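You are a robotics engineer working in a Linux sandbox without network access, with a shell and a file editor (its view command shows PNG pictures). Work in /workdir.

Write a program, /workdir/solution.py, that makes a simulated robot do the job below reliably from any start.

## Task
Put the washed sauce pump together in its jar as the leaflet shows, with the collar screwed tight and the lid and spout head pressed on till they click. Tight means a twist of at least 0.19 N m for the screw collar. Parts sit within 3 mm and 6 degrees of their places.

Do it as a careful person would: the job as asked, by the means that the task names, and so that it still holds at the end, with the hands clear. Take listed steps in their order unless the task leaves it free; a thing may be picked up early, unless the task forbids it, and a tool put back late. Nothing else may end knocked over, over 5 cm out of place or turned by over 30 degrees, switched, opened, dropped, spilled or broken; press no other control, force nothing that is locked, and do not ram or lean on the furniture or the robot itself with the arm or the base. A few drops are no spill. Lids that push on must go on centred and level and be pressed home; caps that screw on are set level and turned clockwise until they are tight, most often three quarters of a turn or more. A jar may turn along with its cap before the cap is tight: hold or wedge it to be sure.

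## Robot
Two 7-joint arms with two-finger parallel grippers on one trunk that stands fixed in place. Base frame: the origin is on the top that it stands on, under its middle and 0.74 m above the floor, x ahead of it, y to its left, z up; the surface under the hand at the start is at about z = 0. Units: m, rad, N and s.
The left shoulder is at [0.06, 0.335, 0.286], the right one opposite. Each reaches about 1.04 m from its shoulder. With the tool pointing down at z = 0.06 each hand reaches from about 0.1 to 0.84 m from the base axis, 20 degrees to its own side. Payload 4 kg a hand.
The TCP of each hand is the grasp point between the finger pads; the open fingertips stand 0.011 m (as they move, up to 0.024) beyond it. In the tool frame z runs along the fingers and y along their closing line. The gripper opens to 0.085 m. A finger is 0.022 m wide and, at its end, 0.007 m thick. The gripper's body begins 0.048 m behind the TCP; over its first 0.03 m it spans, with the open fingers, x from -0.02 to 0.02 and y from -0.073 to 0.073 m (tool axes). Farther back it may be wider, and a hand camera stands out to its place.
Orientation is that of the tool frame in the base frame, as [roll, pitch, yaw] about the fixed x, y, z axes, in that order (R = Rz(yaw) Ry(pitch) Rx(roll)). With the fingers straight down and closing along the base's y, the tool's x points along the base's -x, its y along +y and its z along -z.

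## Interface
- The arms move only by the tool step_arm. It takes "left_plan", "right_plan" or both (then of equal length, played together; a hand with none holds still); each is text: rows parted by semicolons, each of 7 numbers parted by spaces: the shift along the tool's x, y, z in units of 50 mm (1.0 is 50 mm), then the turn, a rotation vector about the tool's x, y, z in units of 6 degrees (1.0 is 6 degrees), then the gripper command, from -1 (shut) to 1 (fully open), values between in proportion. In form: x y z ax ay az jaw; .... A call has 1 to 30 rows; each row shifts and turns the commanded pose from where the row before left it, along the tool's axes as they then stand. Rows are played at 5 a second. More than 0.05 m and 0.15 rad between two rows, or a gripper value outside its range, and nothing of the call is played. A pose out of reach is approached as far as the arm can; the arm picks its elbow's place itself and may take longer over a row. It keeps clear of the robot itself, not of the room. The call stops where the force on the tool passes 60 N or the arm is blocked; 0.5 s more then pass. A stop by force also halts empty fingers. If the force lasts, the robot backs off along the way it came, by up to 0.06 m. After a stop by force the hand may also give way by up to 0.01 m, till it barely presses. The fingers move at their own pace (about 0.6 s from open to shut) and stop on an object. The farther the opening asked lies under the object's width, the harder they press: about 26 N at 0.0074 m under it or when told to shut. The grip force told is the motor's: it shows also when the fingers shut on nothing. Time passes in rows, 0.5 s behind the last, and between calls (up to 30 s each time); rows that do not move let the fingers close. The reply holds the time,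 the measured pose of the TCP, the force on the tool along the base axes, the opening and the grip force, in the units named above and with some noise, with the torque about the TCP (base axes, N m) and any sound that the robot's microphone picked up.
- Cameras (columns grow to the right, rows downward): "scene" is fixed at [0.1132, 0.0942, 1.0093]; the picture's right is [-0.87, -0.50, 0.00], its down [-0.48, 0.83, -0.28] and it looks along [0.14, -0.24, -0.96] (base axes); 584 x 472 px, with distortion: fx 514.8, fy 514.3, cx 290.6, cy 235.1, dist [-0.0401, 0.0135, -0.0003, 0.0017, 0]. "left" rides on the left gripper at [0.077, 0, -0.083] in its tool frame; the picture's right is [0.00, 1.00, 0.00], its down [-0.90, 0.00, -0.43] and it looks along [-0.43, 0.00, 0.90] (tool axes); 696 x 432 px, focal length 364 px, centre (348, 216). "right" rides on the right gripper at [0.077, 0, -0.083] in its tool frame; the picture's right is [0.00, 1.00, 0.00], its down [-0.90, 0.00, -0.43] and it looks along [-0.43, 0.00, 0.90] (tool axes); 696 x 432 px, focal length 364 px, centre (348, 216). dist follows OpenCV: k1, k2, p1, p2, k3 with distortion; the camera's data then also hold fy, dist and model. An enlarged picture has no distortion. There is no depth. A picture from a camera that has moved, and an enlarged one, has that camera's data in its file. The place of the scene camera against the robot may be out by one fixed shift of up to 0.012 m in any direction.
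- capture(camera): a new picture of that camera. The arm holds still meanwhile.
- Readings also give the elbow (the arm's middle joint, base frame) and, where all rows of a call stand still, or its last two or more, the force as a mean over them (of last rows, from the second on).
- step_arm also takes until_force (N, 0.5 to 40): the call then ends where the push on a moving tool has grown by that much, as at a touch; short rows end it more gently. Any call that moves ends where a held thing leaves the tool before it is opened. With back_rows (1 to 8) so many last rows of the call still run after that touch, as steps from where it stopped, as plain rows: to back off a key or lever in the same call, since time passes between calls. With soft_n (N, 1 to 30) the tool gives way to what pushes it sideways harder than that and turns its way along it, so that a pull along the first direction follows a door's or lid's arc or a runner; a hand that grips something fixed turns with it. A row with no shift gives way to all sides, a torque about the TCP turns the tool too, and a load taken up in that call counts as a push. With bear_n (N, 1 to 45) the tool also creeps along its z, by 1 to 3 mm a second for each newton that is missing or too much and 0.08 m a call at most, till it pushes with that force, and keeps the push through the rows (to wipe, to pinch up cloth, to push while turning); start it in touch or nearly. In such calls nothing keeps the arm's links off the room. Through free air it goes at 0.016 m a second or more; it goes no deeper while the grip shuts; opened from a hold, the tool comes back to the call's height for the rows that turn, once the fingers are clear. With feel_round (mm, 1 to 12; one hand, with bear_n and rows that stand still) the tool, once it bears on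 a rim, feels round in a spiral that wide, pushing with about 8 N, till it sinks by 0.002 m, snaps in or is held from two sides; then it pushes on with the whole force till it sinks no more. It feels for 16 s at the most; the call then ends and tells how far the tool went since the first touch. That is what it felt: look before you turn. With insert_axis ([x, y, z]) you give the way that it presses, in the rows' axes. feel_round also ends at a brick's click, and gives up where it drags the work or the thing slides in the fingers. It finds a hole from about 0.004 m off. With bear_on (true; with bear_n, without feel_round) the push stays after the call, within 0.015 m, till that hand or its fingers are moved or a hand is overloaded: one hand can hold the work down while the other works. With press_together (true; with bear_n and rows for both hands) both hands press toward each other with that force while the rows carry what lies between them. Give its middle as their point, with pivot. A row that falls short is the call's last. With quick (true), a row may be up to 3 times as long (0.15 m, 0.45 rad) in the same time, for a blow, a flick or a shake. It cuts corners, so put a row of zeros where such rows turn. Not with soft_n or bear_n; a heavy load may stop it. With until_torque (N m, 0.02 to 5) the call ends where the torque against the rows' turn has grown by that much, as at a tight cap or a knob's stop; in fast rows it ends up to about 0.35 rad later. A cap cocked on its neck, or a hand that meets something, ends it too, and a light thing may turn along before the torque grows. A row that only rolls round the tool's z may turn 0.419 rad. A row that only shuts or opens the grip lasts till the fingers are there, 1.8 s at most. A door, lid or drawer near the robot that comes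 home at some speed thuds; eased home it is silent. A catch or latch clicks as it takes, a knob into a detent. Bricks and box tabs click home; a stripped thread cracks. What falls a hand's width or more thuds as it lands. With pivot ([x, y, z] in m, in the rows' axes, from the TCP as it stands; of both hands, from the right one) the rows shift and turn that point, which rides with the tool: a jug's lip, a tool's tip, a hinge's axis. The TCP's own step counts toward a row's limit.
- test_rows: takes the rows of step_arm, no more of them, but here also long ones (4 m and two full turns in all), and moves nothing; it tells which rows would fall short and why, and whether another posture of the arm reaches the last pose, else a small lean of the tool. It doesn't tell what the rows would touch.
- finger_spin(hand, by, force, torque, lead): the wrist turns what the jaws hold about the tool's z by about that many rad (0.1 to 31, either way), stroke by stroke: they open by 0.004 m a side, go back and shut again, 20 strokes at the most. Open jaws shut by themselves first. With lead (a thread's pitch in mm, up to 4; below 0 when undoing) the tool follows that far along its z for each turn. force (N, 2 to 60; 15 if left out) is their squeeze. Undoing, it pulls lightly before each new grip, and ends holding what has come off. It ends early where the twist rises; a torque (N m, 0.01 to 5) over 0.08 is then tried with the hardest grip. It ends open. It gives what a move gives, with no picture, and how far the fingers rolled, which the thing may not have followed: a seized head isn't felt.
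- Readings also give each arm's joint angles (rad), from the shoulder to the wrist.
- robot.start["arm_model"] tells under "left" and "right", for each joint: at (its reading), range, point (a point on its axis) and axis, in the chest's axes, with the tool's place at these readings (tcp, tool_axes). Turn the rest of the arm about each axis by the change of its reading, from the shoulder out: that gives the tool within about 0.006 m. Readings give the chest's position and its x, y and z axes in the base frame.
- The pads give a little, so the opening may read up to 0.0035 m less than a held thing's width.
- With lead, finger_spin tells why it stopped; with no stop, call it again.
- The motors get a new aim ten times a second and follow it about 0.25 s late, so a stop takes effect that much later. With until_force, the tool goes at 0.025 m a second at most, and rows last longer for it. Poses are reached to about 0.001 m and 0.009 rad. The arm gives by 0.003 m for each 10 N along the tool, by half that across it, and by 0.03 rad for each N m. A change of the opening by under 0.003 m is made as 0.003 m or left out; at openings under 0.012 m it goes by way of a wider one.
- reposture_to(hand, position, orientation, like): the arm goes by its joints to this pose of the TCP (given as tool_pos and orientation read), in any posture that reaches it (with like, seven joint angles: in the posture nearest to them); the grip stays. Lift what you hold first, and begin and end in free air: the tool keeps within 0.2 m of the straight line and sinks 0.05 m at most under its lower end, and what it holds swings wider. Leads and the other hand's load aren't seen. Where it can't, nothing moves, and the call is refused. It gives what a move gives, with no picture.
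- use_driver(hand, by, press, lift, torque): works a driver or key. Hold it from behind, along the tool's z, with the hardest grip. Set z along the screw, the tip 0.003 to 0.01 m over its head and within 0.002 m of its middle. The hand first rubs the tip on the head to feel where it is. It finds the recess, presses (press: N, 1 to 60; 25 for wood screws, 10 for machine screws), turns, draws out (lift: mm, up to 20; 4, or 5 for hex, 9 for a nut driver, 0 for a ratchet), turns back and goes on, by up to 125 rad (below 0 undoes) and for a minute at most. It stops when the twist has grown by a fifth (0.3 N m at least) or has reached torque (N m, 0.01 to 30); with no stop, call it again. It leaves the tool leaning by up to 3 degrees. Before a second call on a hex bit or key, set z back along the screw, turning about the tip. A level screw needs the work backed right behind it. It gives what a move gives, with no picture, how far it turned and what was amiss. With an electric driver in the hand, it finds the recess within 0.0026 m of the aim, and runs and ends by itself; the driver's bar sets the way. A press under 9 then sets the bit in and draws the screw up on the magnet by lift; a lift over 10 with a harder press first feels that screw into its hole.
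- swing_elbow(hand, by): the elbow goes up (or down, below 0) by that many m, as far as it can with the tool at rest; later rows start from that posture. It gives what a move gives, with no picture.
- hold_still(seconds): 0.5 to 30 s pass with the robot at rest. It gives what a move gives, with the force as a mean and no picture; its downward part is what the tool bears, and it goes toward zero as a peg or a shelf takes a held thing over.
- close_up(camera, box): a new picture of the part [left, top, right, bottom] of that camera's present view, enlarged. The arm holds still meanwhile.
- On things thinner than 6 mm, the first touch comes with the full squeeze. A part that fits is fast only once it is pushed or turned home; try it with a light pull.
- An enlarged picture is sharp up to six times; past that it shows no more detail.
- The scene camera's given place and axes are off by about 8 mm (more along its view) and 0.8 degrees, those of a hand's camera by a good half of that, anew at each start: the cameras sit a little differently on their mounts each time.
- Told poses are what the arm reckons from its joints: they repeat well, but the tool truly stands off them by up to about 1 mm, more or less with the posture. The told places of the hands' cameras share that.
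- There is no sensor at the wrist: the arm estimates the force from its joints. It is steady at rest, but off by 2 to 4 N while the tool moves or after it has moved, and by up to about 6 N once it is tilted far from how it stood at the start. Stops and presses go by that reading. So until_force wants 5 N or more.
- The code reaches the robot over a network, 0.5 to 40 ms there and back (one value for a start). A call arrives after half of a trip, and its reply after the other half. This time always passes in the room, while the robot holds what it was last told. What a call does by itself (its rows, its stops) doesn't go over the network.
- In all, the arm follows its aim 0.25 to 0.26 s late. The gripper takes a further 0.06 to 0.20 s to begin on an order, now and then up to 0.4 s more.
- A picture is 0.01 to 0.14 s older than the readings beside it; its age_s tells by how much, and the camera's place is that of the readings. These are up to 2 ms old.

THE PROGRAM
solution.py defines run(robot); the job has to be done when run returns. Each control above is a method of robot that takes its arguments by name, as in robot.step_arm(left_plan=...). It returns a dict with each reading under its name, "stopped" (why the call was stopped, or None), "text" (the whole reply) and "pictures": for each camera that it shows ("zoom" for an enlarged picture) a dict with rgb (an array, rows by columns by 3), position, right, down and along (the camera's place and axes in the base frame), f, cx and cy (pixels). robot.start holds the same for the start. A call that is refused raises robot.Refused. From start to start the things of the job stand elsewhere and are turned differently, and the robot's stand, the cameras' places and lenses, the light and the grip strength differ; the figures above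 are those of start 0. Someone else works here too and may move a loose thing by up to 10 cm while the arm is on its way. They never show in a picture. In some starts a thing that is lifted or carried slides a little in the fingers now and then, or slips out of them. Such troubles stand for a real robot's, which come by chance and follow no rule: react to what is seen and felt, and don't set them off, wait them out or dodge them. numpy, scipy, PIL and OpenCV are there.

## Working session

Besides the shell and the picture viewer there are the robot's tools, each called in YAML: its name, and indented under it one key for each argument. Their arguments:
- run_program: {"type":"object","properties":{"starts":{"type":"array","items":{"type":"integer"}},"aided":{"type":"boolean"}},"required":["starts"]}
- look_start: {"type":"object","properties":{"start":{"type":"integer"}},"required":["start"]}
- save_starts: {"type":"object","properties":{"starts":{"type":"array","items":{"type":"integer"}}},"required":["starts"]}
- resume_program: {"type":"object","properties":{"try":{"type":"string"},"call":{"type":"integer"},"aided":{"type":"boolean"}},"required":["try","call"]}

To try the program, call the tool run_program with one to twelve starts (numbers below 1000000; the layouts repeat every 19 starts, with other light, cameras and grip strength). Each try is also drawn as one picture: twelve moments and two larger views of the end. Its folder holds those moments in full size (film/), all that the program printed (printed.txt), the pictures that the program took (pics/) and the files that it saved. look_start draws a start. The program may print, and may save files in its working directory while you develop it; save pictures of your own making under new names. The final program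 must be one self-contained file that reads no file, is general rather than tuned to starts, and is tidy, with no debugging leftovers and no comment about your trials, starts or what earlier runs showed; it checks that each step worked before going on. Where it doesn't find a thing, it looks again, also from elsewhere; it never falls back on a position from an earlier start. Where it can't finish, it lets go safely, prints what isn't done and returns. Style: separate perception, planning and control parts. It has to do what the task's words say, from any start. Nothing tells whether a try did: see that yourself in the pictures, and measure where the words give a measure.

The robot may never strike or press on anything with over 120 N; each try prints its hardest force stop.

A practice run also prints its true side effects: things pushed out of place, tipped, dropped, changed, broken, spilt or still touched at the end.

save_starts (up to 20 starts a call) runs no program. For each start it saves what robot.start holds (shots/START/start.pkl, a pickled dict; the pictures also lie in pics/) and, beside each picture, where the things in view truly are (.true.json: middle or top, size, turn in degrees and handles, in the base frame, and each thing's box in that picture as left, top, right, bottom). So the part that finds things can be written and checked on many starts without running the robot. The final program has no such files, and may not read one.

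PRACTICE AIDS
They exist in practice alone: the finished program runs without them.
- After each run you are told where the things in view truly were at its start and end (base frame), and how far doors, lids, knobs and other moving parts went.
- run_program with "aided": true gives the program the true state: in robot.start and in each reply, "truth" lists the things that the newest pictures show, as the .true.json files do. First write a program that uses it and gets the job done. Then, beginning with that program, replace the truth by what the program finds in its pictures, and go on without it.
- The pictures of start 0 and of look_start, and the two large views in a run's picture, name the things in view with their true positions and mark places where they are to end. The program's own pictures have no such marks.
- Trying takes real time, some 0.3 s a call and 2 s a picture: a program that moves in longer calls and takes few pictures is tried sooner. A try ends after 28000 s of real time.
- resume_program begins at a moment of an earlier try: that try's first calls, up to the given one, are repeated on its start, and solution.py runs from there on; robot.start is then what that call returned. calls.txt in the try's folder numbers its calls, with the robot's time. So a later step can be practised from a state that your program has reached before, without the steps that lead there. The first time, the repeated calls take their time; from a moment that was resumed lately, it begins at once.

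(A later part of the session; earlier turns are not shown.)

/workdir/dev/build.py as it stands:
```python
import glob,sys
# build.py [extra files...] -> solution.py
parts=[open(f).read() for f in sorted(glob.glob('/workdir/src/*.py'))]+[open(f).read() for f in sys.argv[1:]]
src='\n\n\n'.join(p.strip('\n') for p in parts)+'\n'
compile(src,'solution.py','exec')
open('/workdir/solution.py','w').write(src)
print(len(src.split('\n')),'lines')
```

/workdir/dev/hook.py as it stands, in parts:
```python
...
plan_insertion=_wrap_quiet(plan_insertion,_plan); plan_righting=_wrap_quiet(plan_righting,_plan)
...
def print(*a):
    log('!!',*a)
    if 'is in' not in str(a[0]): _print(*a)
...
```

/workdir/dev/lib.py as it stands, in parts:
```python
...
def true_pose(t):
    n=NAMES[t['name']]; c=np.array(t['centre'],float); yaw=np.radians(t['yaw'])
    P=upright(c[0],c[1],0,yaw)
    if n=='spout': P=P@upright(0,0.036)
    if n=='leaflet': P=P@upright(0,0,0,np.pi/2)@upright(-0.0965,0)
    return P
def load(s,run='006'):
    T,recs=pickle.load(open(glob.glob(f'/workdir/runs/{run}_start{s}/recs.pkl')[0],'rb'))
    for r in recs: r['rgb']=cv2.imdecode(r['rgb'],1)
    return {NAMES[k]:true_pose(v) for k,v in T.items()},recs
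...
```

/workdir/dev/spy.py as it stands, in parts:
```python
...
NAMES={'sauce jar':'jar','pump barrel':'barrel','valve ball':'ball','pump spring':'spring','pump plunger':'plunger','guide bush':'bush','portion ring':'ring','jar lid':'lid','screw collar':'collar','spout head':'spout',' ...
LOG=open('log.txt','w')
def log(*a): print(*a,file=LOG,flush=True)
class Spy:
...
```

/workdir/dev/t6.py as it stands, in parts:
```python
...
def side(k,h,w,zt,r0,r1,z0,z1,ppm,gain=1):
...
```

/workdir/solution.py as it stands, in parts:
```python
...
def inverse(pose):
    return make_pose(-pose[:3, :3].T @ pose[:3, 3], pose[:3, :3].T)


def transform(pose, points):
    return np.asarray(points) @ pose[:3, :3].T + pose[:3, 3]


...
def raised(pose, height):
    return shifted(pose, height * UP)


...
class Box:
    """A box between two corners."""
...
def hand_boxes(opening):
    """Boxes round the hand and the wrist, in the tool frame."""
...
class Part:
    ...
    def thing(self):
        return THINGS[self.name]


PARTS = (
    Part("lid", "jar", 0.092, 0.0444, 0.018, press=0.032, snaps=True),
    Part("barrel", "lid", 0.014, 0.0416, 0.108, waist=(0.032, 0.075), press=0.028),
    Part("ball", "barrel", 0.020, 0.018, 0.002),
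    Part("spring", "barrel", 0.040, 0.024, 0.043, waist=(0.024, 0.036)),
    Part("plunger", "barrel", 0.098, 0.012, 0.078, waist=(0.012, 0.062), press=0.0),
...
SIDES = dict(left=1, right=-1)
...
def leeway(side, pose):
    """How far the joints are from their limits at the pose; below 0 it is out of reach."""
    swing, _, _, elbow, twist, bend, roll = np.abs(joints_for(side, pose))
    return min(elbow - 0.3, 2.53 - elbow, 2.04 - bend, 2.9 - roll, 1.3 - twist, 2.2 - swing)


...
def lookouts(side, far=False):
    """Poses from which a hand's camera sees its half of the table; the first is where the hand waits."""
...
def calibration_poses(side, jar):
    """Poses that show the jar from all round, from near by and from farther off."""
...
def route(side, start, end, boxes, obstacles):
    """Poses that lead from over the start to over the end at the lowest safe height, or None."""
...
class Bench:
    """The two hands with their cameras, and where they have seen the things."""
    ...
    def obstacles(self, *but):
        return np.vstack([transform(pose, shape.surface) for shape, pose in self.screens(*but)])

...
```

```bash
cd /workdir && sed -i "s/^def log(\*a): print(\*a,file=LOG,flush=True)/def log(*a): LOG.write(' '.join(map(str,a))+'\\\\n'); LOG.flush()/" dev/spy.py && grep -n "def log" dev/spy.py && python3 dev/build.py dev/spy.py dev/hook.py; wc -l src/*; python3 -m pyflakes solution.py 2>&1 | head
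cat > dev/t15.py <<'E'
from lib import *
# planner over all layouts, from the truth
def truth(s):
    T={}
    for c in('left','right','scene'):
        for t in json.load(open(f'/workdir/shots/{s}/pics/000_{c}.true.json'))['things']: T[NAMES[t['name']]]=true_pose(t)
    return T
if __name__=='__main__':
  print([[round(leeway(s,p),2) for p in lookouts(s,True)] for s in SIDES])
  for s in map(int,sys.argv[1:]):
    T=truth(s); B=Bench.__new__(Bench); B.poses=dict(T); B.stack=['jar']; out=[]; t0=time.time()
    for p in PARTS:
        if p.name not in T: continue
        try:
            g,tool=plan_insertion(p,B.poses[p.name],T['jar'],B.top,B.obstacles(p.name,*B.stack))
            hold=inverse(g.tool)@B.poses[p.name]; body=transform(hold,p.thing.shape.surface)
            goal=raised(tool,B.top+.05-(tool@hold)[2,3]); path=route(g.side,raised(g.tool,.03),goal,hand_boxes(g.width)+[Box(body.min(0),body.max(0))],B.obstacles(p.name))
            out.append(f"{p.name[:3]} {g.side[0]}{np.arccos(-g.tool[2,2]):.1f} c{g.cost:.1f} n{len(path) if path else None}")
        except Trouble as e: out.append(p.name+' FAIL')
        B.poses[p.name]=raised(T['jar'],p.seat-p.thread); B.stack.append(p.name)
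    print(s,len(T),[len(calibration_poses(x,T['jar'])) for x in SIDES],' | '.join(out),f'{time.time()-t0:.0f}s')
E
python3 dev/t15.py $(seq 0 18)
```

```text
5:def log(*a): LOG.write(' '.join(map(str,a))+'\n'); LOG.flush()
1702 lines
   23 src/00_head.py
   98 src/10_geometry.py
  200 src/20_shapes.py
   79 src/25_parts.py
   48 src/27_hand.py
  237 src/30_edges.py
  152 src/35_finding.py
  221 src/50_planning.py
  101 src/60_control.py
  157 src/70_bench.py
  252 src/80_job.py
 1568 total
python3.13: No module named pyflakes
[[np.float64(0.52), np.float64(0.52), np.float64(0.44), np.float64(0.69), np.float64(0.52), np.float64(-0.18), np.float64(0.52), np.float64(0.52)], [np.float64(0.52), np.float64(0.52), np.float64(0.44), np.float64(0.69), np.float64(0.52), np.float64(-0.18), np.float64(0.52), np.float64(0.52)]]
0 12 [8, 8] lid l0.0 c0.0 n17 | bar r0.0 c0.0 n20 | bal r0.0 c0.2 n11 | spr r0.0 c0.0 n12 | plu l0.0 c0.8 n20 | bus r0.4 c1.5 n27 | col l0.0 c0.0 n25 | rin r0.0 c0.0 n14 | spo l0.0 c0.0 n16 4s
1 11 [8, 8] lid l0.0 c0.3 n14 | bar r0.0 c0.0 n21 | bal l0.0 c0.5 n20 | spr l0.0 c0.1 n15 | plu r0.0 c0.0 n21 | bus r0.0 c0.0 n19 | col l0.0 c0.0 n15 | spo l0.0 c0.1 n23 5s
2 12 [8, 8] lid r0.0 c0.6 n19 | bar l0.0 c0.0 n11 | bal r0.0 c0.0 n26 | spr r0.0 c0.0 n14 | plu r0.0 c0.0 n14 | bus r0.0 c0.0 n12 | col l0.0 c0.0 n20 | rin r0.0 c0.3 n28 | spo l0.2 c0.7 n28 5s
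3 12 [8, 8] lid r0.0 c0.5 n14 | bar r0.0 c0.0 n24 | bal l0.0 c0.0 n13 | spr l0.0 c0.9 n20 | plu r0.0 c0.0 n30 | bus r0.0 c0.0 n14 | col l0.0 c0.0 n26 | rin r0.0 c0.0 n17 | spo l0.0 c0.0 n18 5s
4 12 [8, 8] lid r0.0 c0.8 n16 | bar l0.0 c0.3 n15 | bal l0.0 c0.7 n24 | spr l0.0 c0.1 n15 | plu r0.0 c0.0 n22 | bus l0.0 c0.3 n20 | col l0.0 c0.0 n17 | rin r0.0 c0.0 n28 | spo l0.0 c0.0 n28 5s
5 12 [8, 8] lid l0.0 c0.3 n16 | bar r0.0 c0.0 n19 | bal r0.0 c0.0 n27 | spr r0.0 c0.0 n21 | plu l0.0 c0.7 n27 | bus l0.0 c0.3 n20 | col l0.0 c0.0 n18 | rin l0.0 c0.1 n16 | spo l0.4 c1.2 n25 5s
6 12 [8, 8] lid l0.0 c0.4 n14 | bar r0.0 c0.0 n30 | bal l0.2 c0.8 n17 | spr r0.0 c0.0 n25 | plu l0.0 c0.2 n14 | bus r0.0 c0.0 n18 | col l0.0 c0.0 n21 | rin l0.0 c0.2 n21 | spo l0.0 c0.1 n15 5s
7 11 [8, 8] lid r0.0 c0.5 n16 | bar r0.0 c0.0 n14 | bal r0.4 c1.3 n19 | spr l0.0 c0.0 n14 | plu r0.0 c0.5 n12 | bus r0.0 c0.3 n21 | col r0.0 c0.0 n12 | rin r0.0 c0.0 n20 | spo l0.0 c0.3 n22 4s
8 12 [8, 8] lid r0.0 c0.7 n17 | bar r0.0 c0.0 n12 | bal r0.2 c0.8 n30 | spr r0.0 c0.4 n20 | plu r0.0 c0.0 n18 | bus r0.0 c0.1 n24 | col l0.5 c1.6 n27 | rin r0.2 c0.8 n29 | spo l0.0 c0.0 n28 3s
9 11 [8, 8] lid r0.0 c0.4 n18 | bar r0.0 c0.0 n18 | bal r0.0 c0.3 n27 | spr l0.0 c0.0 n13 | plu l0.0 c0.8 n26 | col l0.0 c0.0 n19 | rin l0.0 c0.0 n18 | spo l0.0 c0.0 n27 4s
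10 12 [8, 8] lid r0.0 c0.5 n17 | bar r0.4 c1.5 nNone | bal r0.0 c0.0 n30 | spr r0.0 c0.0 n26 | plu r0.0 c0.0 n14 | bus r0.2 c0.8 n18 | col l0.4 c1.4 n24 | rin r0.0 c0.0 n13 | spo l0.0 c0.0 n14 4s
11 12 [8, 8] lid l0.4 c1.1 n17 | bar r0.0 c0.0 n22 | bal r0.0 c0.4 n23 | spr l0.0 c0.7 n22 | plu r0.0 c0.0 n25 | bus l0.0 c0.2 n18 | col l0.0 c0.0 n19 | rin l0.0 c0.0 n20 | spo l0.0 c0.1 n15 5s
12 12 [8, 6] lid l0.4 c1.2 n21 | bar r0.0 c0.0 n33 | bal r0.0 c0.0 n29 | spr l0.0 c0.0 n11 | plu r0.0 c0.0 n22 | bus r0.0 c0.0 n17 | col l0.0 c0.4 n24 | rin r0.0 c0.0 n15 | spo l0.0 c0.0 n22 5s
13 12 [8, 6] lid l0.0 c0.1 n15 | bar r0.0 c0.0 n18 | bal l0.0 c0.1 n12 | spr l0.0 c0.0 n14 | plu r0.0 c0.0 n22 | bus l0.0 c0.6 n26 | col l0.4 c1.3 n26 | rin r0.0 c0.0 n21 | spo l0.0 c0.0 n22 4s
14 12 [8, 8] lid l0.0 c0.3 n17 | bar r0.0 c0.0 n13 | bal r0.2 c1.0 n24 | spr r0.0 c0.0 n13 | plu r0.0 c0.1 n17 | bus r0.0 c0.0 n24 | col l0.0 c0.0 n28 | rin r0.0 c0.0 n28 | spo l0.0 c0.0 n19 4s
15 12 [8, 8] lid l0.0 c0.0 n24 | bar r0.0 c0.0 n12 | bal r0.2 c0.8 n24 | spr r0.0 c0.1 n26 | plu r0.0 c0.0 n22 | bus r0.0 c0.0 n16 | col r0.0 c0.8 n16 | rin l0.0 c0.5 n17 | spo l0.0 c0.1 n24 5s
16 12 [8, 8] lid l0.0 c0.0 n26 | bar l0.0 c0.0 n20 | bal r0.0 c0.0 n20 | spr l0.0 c0.0 n12 | plu l0.0 c0.4 n19 | bus r0.4 c1.2 n30 | col l0.0 c0.4 n17 | rin r0.0 c0.0 n24 | spo r0.0 c0.6 n19 5s
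17 12 [8, 8] lid l0.0 c0.0 n18 | bar l0.0 c0.1 n15 | bal l0.2 c0.8 n11 | spr r0.0 c0.0 n34 | plu l0.0 c0.1 n11 | bus l0.0 c0.2 n19 | col l0.0 c0.0 n13 | rin l0.0 c0.0 n12 | spo l0.4 c1.2 n21 5s
18 11 [8, 8] lid r0.0 c0.1 n16 | bar r0.0 c0.0 n21 | bal r0.0 c0.0 n32 | spr r0.0 c0.0 n25 | plu r0.0 c0.0 n14 | bus l0.2 c1.6 n19 | col l0.0 c0.5 n15 | rin r0.2 c0.9 n21 | spo r0.0 c0.4 n20 5s
```

```bash
cd /workdir && ls && wc -l src/* dev/* && cat src/00_head.py src/10_geometry.py src/20_shapes.py src/25_parts.py src/27_hand.py
```

```text
dev
pics
runs
shots
solution.py
src
start0
v
    23 src/00_head.py
    98 src/10_geometry.py
   200 src/20_shapes.py
    79 src/25_parts.py
    48 src/27_hand.py
   237 src/30_edges.py
   152 src/35_finding.py
   221 src/50_planning.py
   101 src/60_control.py
   157 src/70_bench.py
   252 src/80_job.py
    56 dev/ba.py
     7 dev/build.py
     2 dev/cal.pkl
    22 dev/e1.py
    43 dev/e2.py
    29 dev/e3.py
    43 dev/e4.py
    90 dev/e5.py
    12 dev/e6.py
    84 dev/explib.py
    67 dev/hook.py
    17 dev/kin0.py
    35 dev/lib.py
    14 dev/mont.py
     2 dev/prof.py
    10 dev/show.py
    50 dev/spy.py
    15 dev/t1.py
    13 dev/t10.py
     9 dev/t11.py
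     9 dev/t12.py
    25 dev/t13.py
    27 dev/t14.py
    21 dev/t15.py
     8 dev/t2.py
    24 dev/t3.py
    20 dev/t4.py
    29 dev/t5.py
    25 dev/t6.py
     9 dev/t7.py
    30 dev/t8.py
    30 dev/t9.py
  2445 total
"""Puts the sauce pump together in its jar, in the order of the leaflet.

The file has five parts: geometry, the shapes of the things, perception, planning and control.
The job itself comes last. Units are m, rad and N, and poses are 4 x 4 matrices in the base frame.
"""
import re
from copy import copy
from dataclasses import dataclass
from functools import cached_property
from itertools import product

import cv2
import numpy as np
from scipy.optimize import least_squares
from scipy.spatial.transform import Rotation

MM = 0.001
AHEAD, LEFT, UP = np.eye(3)


class Trouble(Exception):
    """A step did not work out; the message says why."""


# ======================================================================================
# Geometry
# ======================================================================================

def make_pose(position=(0, 0, 0), rotation=None):
    pose = np.eye(4)
    pose[:3, 3] = position
    if rotation is not None:
        pose[:3, :3] = rotation
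    return pose


def turn(rotvec):
    return Rotation.from_rotvec(rotvec).as_matrix()


def rotvec_of(rotation):
    return Rotation.from_matrix(rotation).as_rotvec()


def turn_onto(start, end):
    """The least rotation that takes one unit vector onto another."""
    axis = np.cross(start, end)
    return turn(unit(axis) * np.arctan2(np.linalg.norm(axis), start @ end))


def upright(x, y, z=0.0, yaw=0.0):
    return make_pose((x, y, z), turn([0, 0, yaw]))


def inverse(pose):
    return make_pose(-pose[:3, :3].T @ pose[:3, 3], pose[:3, :3].T)


def transform(pose, points):
    return np.asarray(points) @ pose[:3, :3].T + pose[:3, 3]


def shifted(pose, shift):
    return make_pose(pose[:3, 3] + shift, pose[:3, :3])


def raised(pose, height):
    return shifted(pose, height * UP)


def turned(pose, angle, centre=None):
    """The pose after a turn about the vertical through the centre, or through its own origin."""
    return displaced(pose, [0, 0, 0, 0, 0, angle], make_pose(pose[:3, 3] if centre is None else centre))


def displaced(pose, step, frame):
    """The pose after a shift (step[:3]) and a turn (step[3:]) in the given frame."""
    return frame @ make_pose(step[:3], turn(step[3:])) @ inverse(frame) @ pose


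def blend(start, end, share):
    rotation = start[:3, :3] @ turn(share * rotvec_of(start[:3, :3].T @ end[:3, :3]))
    return make_pose((1 - share) * start[:3, 3] + share * end[:3, 3], rotation)


def distance(a, b):
    return float(np.linalg.norm(a[:3, 3] - b[:3, 3]))


def ground_distance(a, b):
    return float(np.linalg.norm(a[:2, 3] - b[:2, 3]))


def angle_between(a, b):
    return float(np.linalg.norm(rotvec_of(a[:3, :3].T @ b[:3, :3])))


def yaw_of(pose):
    return float(np.arctan2(pose[1, 0], pose[0, 0]))


def tilt_of(pose):
    return float(np.arccos(np.clip(pose[2, 2], -1, 1)))


def wrap(angle, period=2 * np.pi):
    return (angle + period / 2) % period - period / 2


def unit(vectors):
    return vectors / np.maximum(np.linalg.norm(vectors, axis=-1, keepdims=True), 1e-12)


def heading(yaw):
    return np.array([np.cos(yaw), np.sin(yaw), 0.0])


def tool_pose(position, yaw, pitch=0.0):
    """Fingers down, the hand's camera looking towards yaw; pitch swings the fingers that way too."""
    return make_pose(position, turn([0, 0, yaw]) @ turn([0, -pitch, 0]) @ np.diag([-1.0, 1.0, -1.0]))

# ======================================================================================
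# Shapes: what the things and the hands look like
# ======================================================================================

class Box:
    """A box between two corners."""

    def __init__(self, corner, opposite):
        self.low, self.high = np.minimum(corner, opposite), np.maximum(corner, opposite)

    @cached_property
    def corners(self):
        return np.array(list(product(*zip(self.low, self.high))))

    def gap(self, points):
        return np.linalg.norm(np.maximum(np.maximum(self.low - points, points - self.high), 0), axis=-1)

    def entry(self, points, eye):
        """How far from each point its line to the eye enters the box; infinite where it misses."""
        rays = unit(eye - points) + 1e-12
        first, second = (self.low - points) / rays, (self.high - points) / rays
        enters, leaves = np.maximum(np.minimum(first, second).max(axis=1), 0), np.maximum(first, second).min(axis=1)
        return np.where((leaves > enters) & (enters < np.linalg.norm(eye - points, axis=1)), enters, np.inf)

    def hides(self, points, eye):
        return np.isfinite(self.entry(points, eye)) & (self.gap(eye) > 0)


class Turned:
    """A solid swept round its z axis from a closed profile of (radius, height) in mm.

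    With a core, the profile runs round a rectangle of these half widths, which rounds its corners.
    The profile's corners are the edges that a camera sees, but for those listed as blank.
    """
    CELL = 0.1 * MM
    RAY_STEPS = np.cumsum(np.minimum(0.3 * MM * 1.15 ** np.arange(64), 2.5 * MM))

    def __init__(self, profile, core=(0, 0), frame=None, blank=()):
        self.profile, self.core = np.array(profile, float) * MM, np.array(core) * MM
        self.frame = np.eye(4) if frame is None else frame
        self.corners = [corner for i, corner in enumerate(self.profile) if corner[0] > 0 and i not in blank]
        (_, bottom), (radius, top) = self.profile.min(axis=0), self.profile.max(axis=0)
        self.bounds = Box((*(-self.core - radius), bottom), (*(self.core + radius), top))
        self.floor = bottom - 2 * self.CELL
        cells = np.rint((self.profile - [0, self.floor]) / self.CELL).astype(np.int32)
        section = cv2.fillPoly(np.zeros(cells.max(axis=0)[::-1] + 3, np.uint8), [cells], 1)
        self.section = cv2.erode(section, np.ones((3, 3), np.uint8))

    def contains(self, local):
        radius = np.linalg.norm(np.maximum(np.abs(local[..., :2]) - self.core, 0), axis=-1)
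        rows = np.clip((local[..., 2] - self.floor) / self.CELL + 0.5, 0, self.section.shape[0] - 1)
        columns = np.minimum(radius / self.CELL + 0.5, self.section.shape[1] - 1)
        return self.section[rows.astype(int), columns.astype(int)] > 0

    def hides(self, points, eye):
        points, eye = transform(inverse(self.frame), points), transform(inverse(self.frame), eye)
        entry = self.bounds.entry(points, eye)
        hidden = np.isfinite(entry)
        lengths = entry[hidden, None] + self.RAY_STEPS
        along_rays = points[hidden, None] + unit(eye - points[hidden])[:, None] * lengths[..., None]
        hidden[hidden] = self.contains(along_rays).any(axis=1)
        return hidden

    def loop(self, radius, height, spacing):
        """Points and tangents all round the solid at one point of its profile."""
        count = 4 * max(2, int(np.ceil(radius * np.pi / 2 / spacing)))
        angles = (np.arange(count) + 0.5) * 2 * np.pi / count
        outward = np.stack([np.cos(angles), np.sin(angles)], axis=1)
        points = radius * outward + self.core * np.sign(outward)
        for side in np.array([[1, 0], [0, 1], [-1, 0], [0, -1]]):
            half = abs(self.core @ side[::-1])
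            run = np.linspace(-half, half, int(2 * half / spacing) + 2)[1:-1, None]
            points = np.vstack([points, side * (self.core + radius) + run * side[::-1]])
            outward = np.vstack([outward, np.tile(side, (len(run), 1))])
        tangents = np.stack([-outward[:, 1], outward[:, 0], np.zeros(len(points))], axis=1)
        return np.column_stack([points, np.full(len(points), height)]), tangents

    def outlines(self, eye, spacing):
        """The straight outlines of the round walls, as seen from the eye."""
        lines = []
        for (radius, bottom), (next_radius, top) in zip(self.profile, self.profile[1:]):
            if radius == next_radius > 0 and top - bottom > spacing and np.hypot(*eye[:2]) > 1.2 * radius:
                heights = np.arange(bottom + spacing / 2, top, spacing)
                for sign in (-1, 1):
                    angle = np.arctan2(eye[1], eye[0]) + sign * np.arccos(radius / np.hypot(*eye[:2]))
                    lines.append((radius * heading(angle) + np.outer(heights, UP), np.tile(UP, (len(heights), 1))))
        return lines

    def edges(self, eye, spacing):
        lines = [self.loop(radius, height, spacing) for radius, height in self.corners]
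        if not self.core.any():
            lines += self.outlines(transform(inverse(self.frame), eye), spacing)
        return [(transform(self.frame, points), tangents @ self.frame[:3, :3].T) for points, tangents in lines]

    def surface(self, spacing):
        parts = []
        for start, end in zip(self.profile, np.roll(self.profile, -1, axis=0)):
            count = int(np.linalg.norm(end - start) / spacing) + 1
            parts += [self.loop(*corner, spacing)[0] for corner in np.linspace(start, end, count, endpoint=False)
                      if corner[0] > 0]
        across = [np.linspace(-half, half, int(2 * half / spacing) + 1) for half in self.core]
        parts += [np.array(list(product(*across, [height]))) for radius, height in self.profile if radius == 0]
        return transform(self.frame, np.vstack(parts))


class Sphere(Turned):
    """A polished ball that rests on z = 0. Besides its outline it shows the horizon, mirrored."""

    def __init__(self, radius):
        angles = np.linspace(0, np.pi, 25)
        super().__init__(radius * np.stack([np.sin(angles), 1 - np.cos(angles)], axis=1))
        self.radius = radius * MM

    def edges(self, eye, spacing):
        sight = eye - self.radius * UP
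        sine = self.radius / np.linalg.norm(sight)
        frame = make_pose(self.radius * UP, turn_onto(UP, unit(sight)))
        points, tangents = self.loop(self.radius * np.sqrt(1 - sine ** 2), self.radius * sine, spacing)
        normals = unit(unit(sight) + unit(self.loop(self.radius, 0, spacing)[0]))
        return [(transform(frame, points), tangents @ frame[:3, :3].T),
                (self.radius * (UP + normals), unit(np.roll(normals, -1, axis=0) - np.roll(normals, 1, axis=0)))]


class Coil(Turned):
    """A right-handed spring of round wire; rises lists (turns, height in mm) along the wire."""

    def __init__(self, radius, wire, rises):
        self.turns, heights = np.array(rises, float).T
        top = heights[-1] + wire
        super().__init__([(radius - wire, 0), (radius + wire, 0), (radius + wire, top), (radius - wire, top)])
        self.radius, self.wire, self.heights = radius * MM, wire * MM, heights * MM

    def contains(self, local):
        share = np.arctan2(local[..., 1], local[..., 0]) / (2 * np.pi) % 1
        nearest = np.rint(np.interp(local[..., 2], self.heights, self.turns) - share) + share
        above = local[..., 2] - np.interp(nearest, self.turns, self.heights)
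        return np.hypot(np.hypot(local[..., 0], local[..., 1]) - self.radius, above) < 0.8 * self.wire

    def edges(self, eye, spacing):
        turns = np.arange(0, self.turns[-1], 1.5 * spacing / (2 * np.pi * self.radius))
        line = np.column_stack([self.radius * np.cos(2 * np.pi * turns), self.radius * np.sin(2 * np.pi * turns),
                                np.interp(turns, self.turns, self.heights)])
        tangents = unit(np.gradient(line, axis=0))
        across = self.wire * unit(np.cross(tangents, eye - line))
        return [(line + across, tangents), (line - across, tangents)]


class Shape:
    """One or more solids in a common frame. Grain is the spacing of the points that stand for its surface."""

    def __init__(self, *solids, grain=3 * MM):
        self.solids, self.grain = solids, grain

    def hides(self, points, eye):
        """Which points lie behind this shape, as seen from the eye."""
        return np.any([solid.hides(points, eye) for solid in self.solids], axis=0)

    def edges(self, eye, spacing):
        """Points and tangents of the edges that the eye sees."""
        lines = [line for solid in self.solids for line in solid.edges(eye, spacing * self.grain / (3 * MM))]
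        points, tangents = (np.vstack(part) for part in zip(*lines))
        seen = ~self.hides(points, eye)
        return points[seen], tangents[seen]

    @cached_property
    def surface(self):
        points = np.vstack([solid.surface(self.grain) for solid in self.solids])
        return points[np.unique(np.rint(points / self.grain), axis=0, return_index=True)[1]]

    @cached_property
    def middle(self):
        return (self.surface.min(axis=0) + self.surface.max(axis=0)) / 2

    @cached_property
    def radius(self):
        return float(np.linalg.norm(self.surface - self.middle, axis=1).max())

    @cached_property
    def samples(self):
        """A few dozen points from all over the surface."""
        return self.surface[np.linspace(0, len(self.surface) - 1, 40).astype(int)]

    def heights(self, pose):
        """The lowest and the highest z of the shape at the pose."""
        heights = transform(pose, self.surface)[:, 2]
        return heights.min(), heights.max()

    def resting(self, rotation):
        """The pose in which the shape, turned like this, rests on z = 0 with its middle over the origin."""
        pose = make_pose(-rotation @ self.middle, rotation)
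        return raised(pose, -self.heights(pose)[0])


def hidden_from(eye, points, screens):
    """Which points lie behind one of the screens, a list of (shape, pose)."""
    hidden = np.zeros(len(points), bool)
    for shape, pose in screens:
        to_shape = inverse(pose)
        hidden[~hidden] = shape.hides(transform(to_shape, points[~hidden]), transform(to_shape, eye))
    return hidden

# ======================================================================================
# The things of the job. Each has its origin under its axis, where it meets the table when it stands.
# ======================================================================================

@dataclass
class Thing:
    """Period is the turn after which a standing thing looks the same, 0 where it is round.

    Falls are the other ways in which it can come to rest, as degrees about its y and then its x axis.
    """
    shape: Shape
    colour: str
    period: float = 0.0
    falls: tuple = ()

    @cached_property
    def lies(self):
        """Its poses at rest, the standing one first."""
        return [self.shape.resting(Rotation.from_euler("yx", fall, degrees=True).as_matrix())
                for fall in ((0, 0), *self.falls)]

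    @property
    def coarse_step(self):
        """The step at which a wide view is searched for it."""
        return float(np.clip(self.shape.radius / 9, 2.5 * MM, 8 * MM))

    def middle(self, pose):
        return transform(pose, self.shape.middle)


def lying_along(start, direction):
    """A frame at start (in mm) whose z axis runs in the given direction of the y-z plane."""
    return make_pose(np.array(start) * MM, turn([np.arctan2(-direction[0], direction[1]), 0, 0]))


ON_SIDE, OVERTURNED = (90, 0), (180, 0)
THINGS = dict(
    jar=Thing(Shape(Turned([(0, 0), (14, 0), (14, 9), (13, 10), (0, 10)], core=(63, 63)),
                    Turned([(4, 10), (10, 10), (10, 99), (9, 100), (5, 100), (4, 99)], core=(50, 50), blank=(0,)),
                    grain=4 * MM),
              "grey", np.pi / 2),
    leaflet=Thing(Shape(Turned([(0, -2), (1, -2), (1, 0), (0, 0)], core=(152, 209), blank=(1,),
                               frame=make_pose((0.0765, 0, 0.1335), turn([0, -np.radians(60), 0]))), grain=0.012),
                  "grey", 2 * np.pi),
    lid=Thing(Shape(Turned([(0, 8), (11, 8), (11, 12), (9, 14), (0, 14)], core=(50, 50)),
                    Turned([(1, 0), (3.5, 0), (3.5, 8), (1, 8)], core=(50, 50)),
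                    Turned([(16.3, 8), (22.2, 8), (22.2, 14), (22.2, 33), (21.2, 34), (18.3, 34), (16.3, 32)],
                           blank=(0, 1))),
              "grey", np.pi / 2),
    spout=Thing(Shape(Turned([(8.6, 0), (18, 0), (19, 1), (19, 30), (17, 32), (0, 32), (0, 14), (6, 14), (6, 2.5)]),
                      Turned([(0, 0), (5.2, 0), (5.2, 60), (0, 60)], frame=lying_along((0, -18, 22), (-1, 0)),
                             blank=(1, 2)),
                      Turned([(0, 0), (5.2, 0), (5.2, 13), (0, 13)], frame=lying_along((0, -80.5, 20), (-0.45, -0.9)),
                             blank=(1,))),
                "red", 2 * np.pi, ((90, 9), (-90, 9), OVERTURNED)),
    bush=Thing(Shape(Turned([(8.6, 0), (11.4, 0), (12.4, 1), (12.4, 8), (20.4, 8), (20.4, 16.6), (20, 17),
                             (6.8, 17), (6.4, 16.6), (6.4, 2.2)])),
               "blue", 0, (ON_SIDE, OVERTURNED)),
    ring=Thing(Shape(Turned([(8.6, 0), (13.5, 0), (13.9, 0.4), (13.9, 15.6), (13.5, 16), (8.6, 16),
                             (6.7, 14.1), (6.7, 1.9)])),
               "yellow", 0, (ON_SIDE,)),
    collar=Thing(Shape(Turned([(23, 0), (28, 0), (28, 34.5), (26.5, 36), (10.3, 36), (9.8, 35.5), (9.8, 32), (23, 32)])),
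                 "grey", 0, (ON_SIDE, OVERTURNED)),
    barrel=Thing(Shape(Turned([(0, 0), (13, 0), (16, 3), (16, 114), (20.8, 114), (20.8, 121.6), (20.4, 122),
                               (14.7, 122), (12.7, 120), (12.7, 10), (0, 10)], blank=(9,))),
                 "grey", 0, ((87.5, 0),)),
    rest=Thing(Shape(Turned([(0, 0), (1, 0), (1, 10), (0, 10)], core=(24, 24)),
                     Turned([(5.5, 10), (9.3, 10), (9.3, 20), (5.5, 20)], blank=(0,))),
               "plain", np.pi / 2),
    spring=Thing(Shape(Coil(11, 1, [(0, 1), (1, 3), (9, 55), (10, 57)])), "grey", 2 * np.pi, (ON_SIDE,)),
    plunger=Thing(Shape(Turned([(0, 0), (10.4, 0), (12.4, 2), (12.4, 16), (6, 16), (6, 94.2), (4.2, 96), (0, 96)])),
                  "plain", 0, ((94.7, 0),)),
    ball=Thing(Shape(Sphere(9)), "plain"),
)

POST = Shape(Turned([(0, 0), (52, 0), (52, 300), (0, 300)]), grain=0.01)
TRUNK = Shape(Turned([(0, 0), (65, 0), (65, 300), (0, 300)]), grain=0.01)
FIXTURES = [(POST, upright(0.06, 0.335)), (POST, upright(0.06, -0.335)), (TRUNK, upright(0, 0))]
def fingertip(opening):
    """How far the fingertips stand beyond the TCP."""
    return float(np.sqrt(0.05715 ** 2 - (opening / 2 - 0.0054) ** 2)) - 0.0325


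def hand_boxes(opening):
    """Boxes round the hand and the wrist, in the tool frame."""
    tip, half = fingertip(opening), opening / 2
    boxes = [Box((-0.02, -0.038, -0.08), (0.02, 0.038, -0.048)),
             Box((-0.056, -0.045, -0.15), (0.045, 0.045, -0.076)),
             Box((0.04, -0.022, -0.12), (0.098, 0.022, -0.074)),
             Box((-0.05, -0.05, -0.36), (0.09, 0.05, -0.145))]
    for side in (-1, 1):
        boxes += [Box((-0.011, side * half, tip - 0.006), (0.011, side * (half + 0.0075), tip)),
                  Box((-0.011, side * half, tip - 0.045), (0.011, side * (half + 0.015), tip - 0.006)),
                  Box((-0.02, side * max(half - 0.012, 0.007), -0.08), (0.02, side * (half + 0.035), tip - 0.045))]
    return boxes


@dataclass
class Part:
    """How one part goes in, and how it is held."""
    name: str
    host: str               # the thing whose top it is aimed at
    seat: float             # the height at which it comes to rest there
    width: float            # where the fingers hold it when it stands
    hold: float             # how far over its bottom the fingertips are then
    waist: tuple = None     # the width and the place along its axis where they hold it after a fall
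    press: float = None     # the opening with which the fingertips can press on its top
    snaps: bool = False
    thread: float = 0.0     # how far it is screwed down from its seat

    @property
    def thing(self):
        return THINGS[self.name]


PARTS = (
    Part("lid", "jar", 0.092, 0.0444, 0.018, press=0.032, snaps=True),
    Part("barrel", "lid", 0.014, 0.0416, 0.108, waist=(0.032, 0.075), press=0.028),
    Part("ball", "barrel", 0.020, 0.018, 0.002),
    Part("spring", "barrel", 0.040, 0.024, 0.043, waist=(0.024, 0.036)),
    Part("plunger", "barrel", 0.098, 0.012, 0.078, waist=(0.012, 0.062), press=0.0),
    Part("bush", "plunger", 0.128, 0.0408, 0.005, waist=(0.0408, 0.012), press=0.018),
    Part("collar", "lid", 0.123, 0.056, 0.020, waist=(0.056, 0.018), thread=0.009),
    Part("ring", "plunger", 0.150, 0.0278, 0.003, waist=(0.0278, 0.008), press=0.015),
    Part("spout", "plunger", 0.180, 0.038, 0.012, waist=(0.038, 0.008), press=0.0, snaps=True),
)
```

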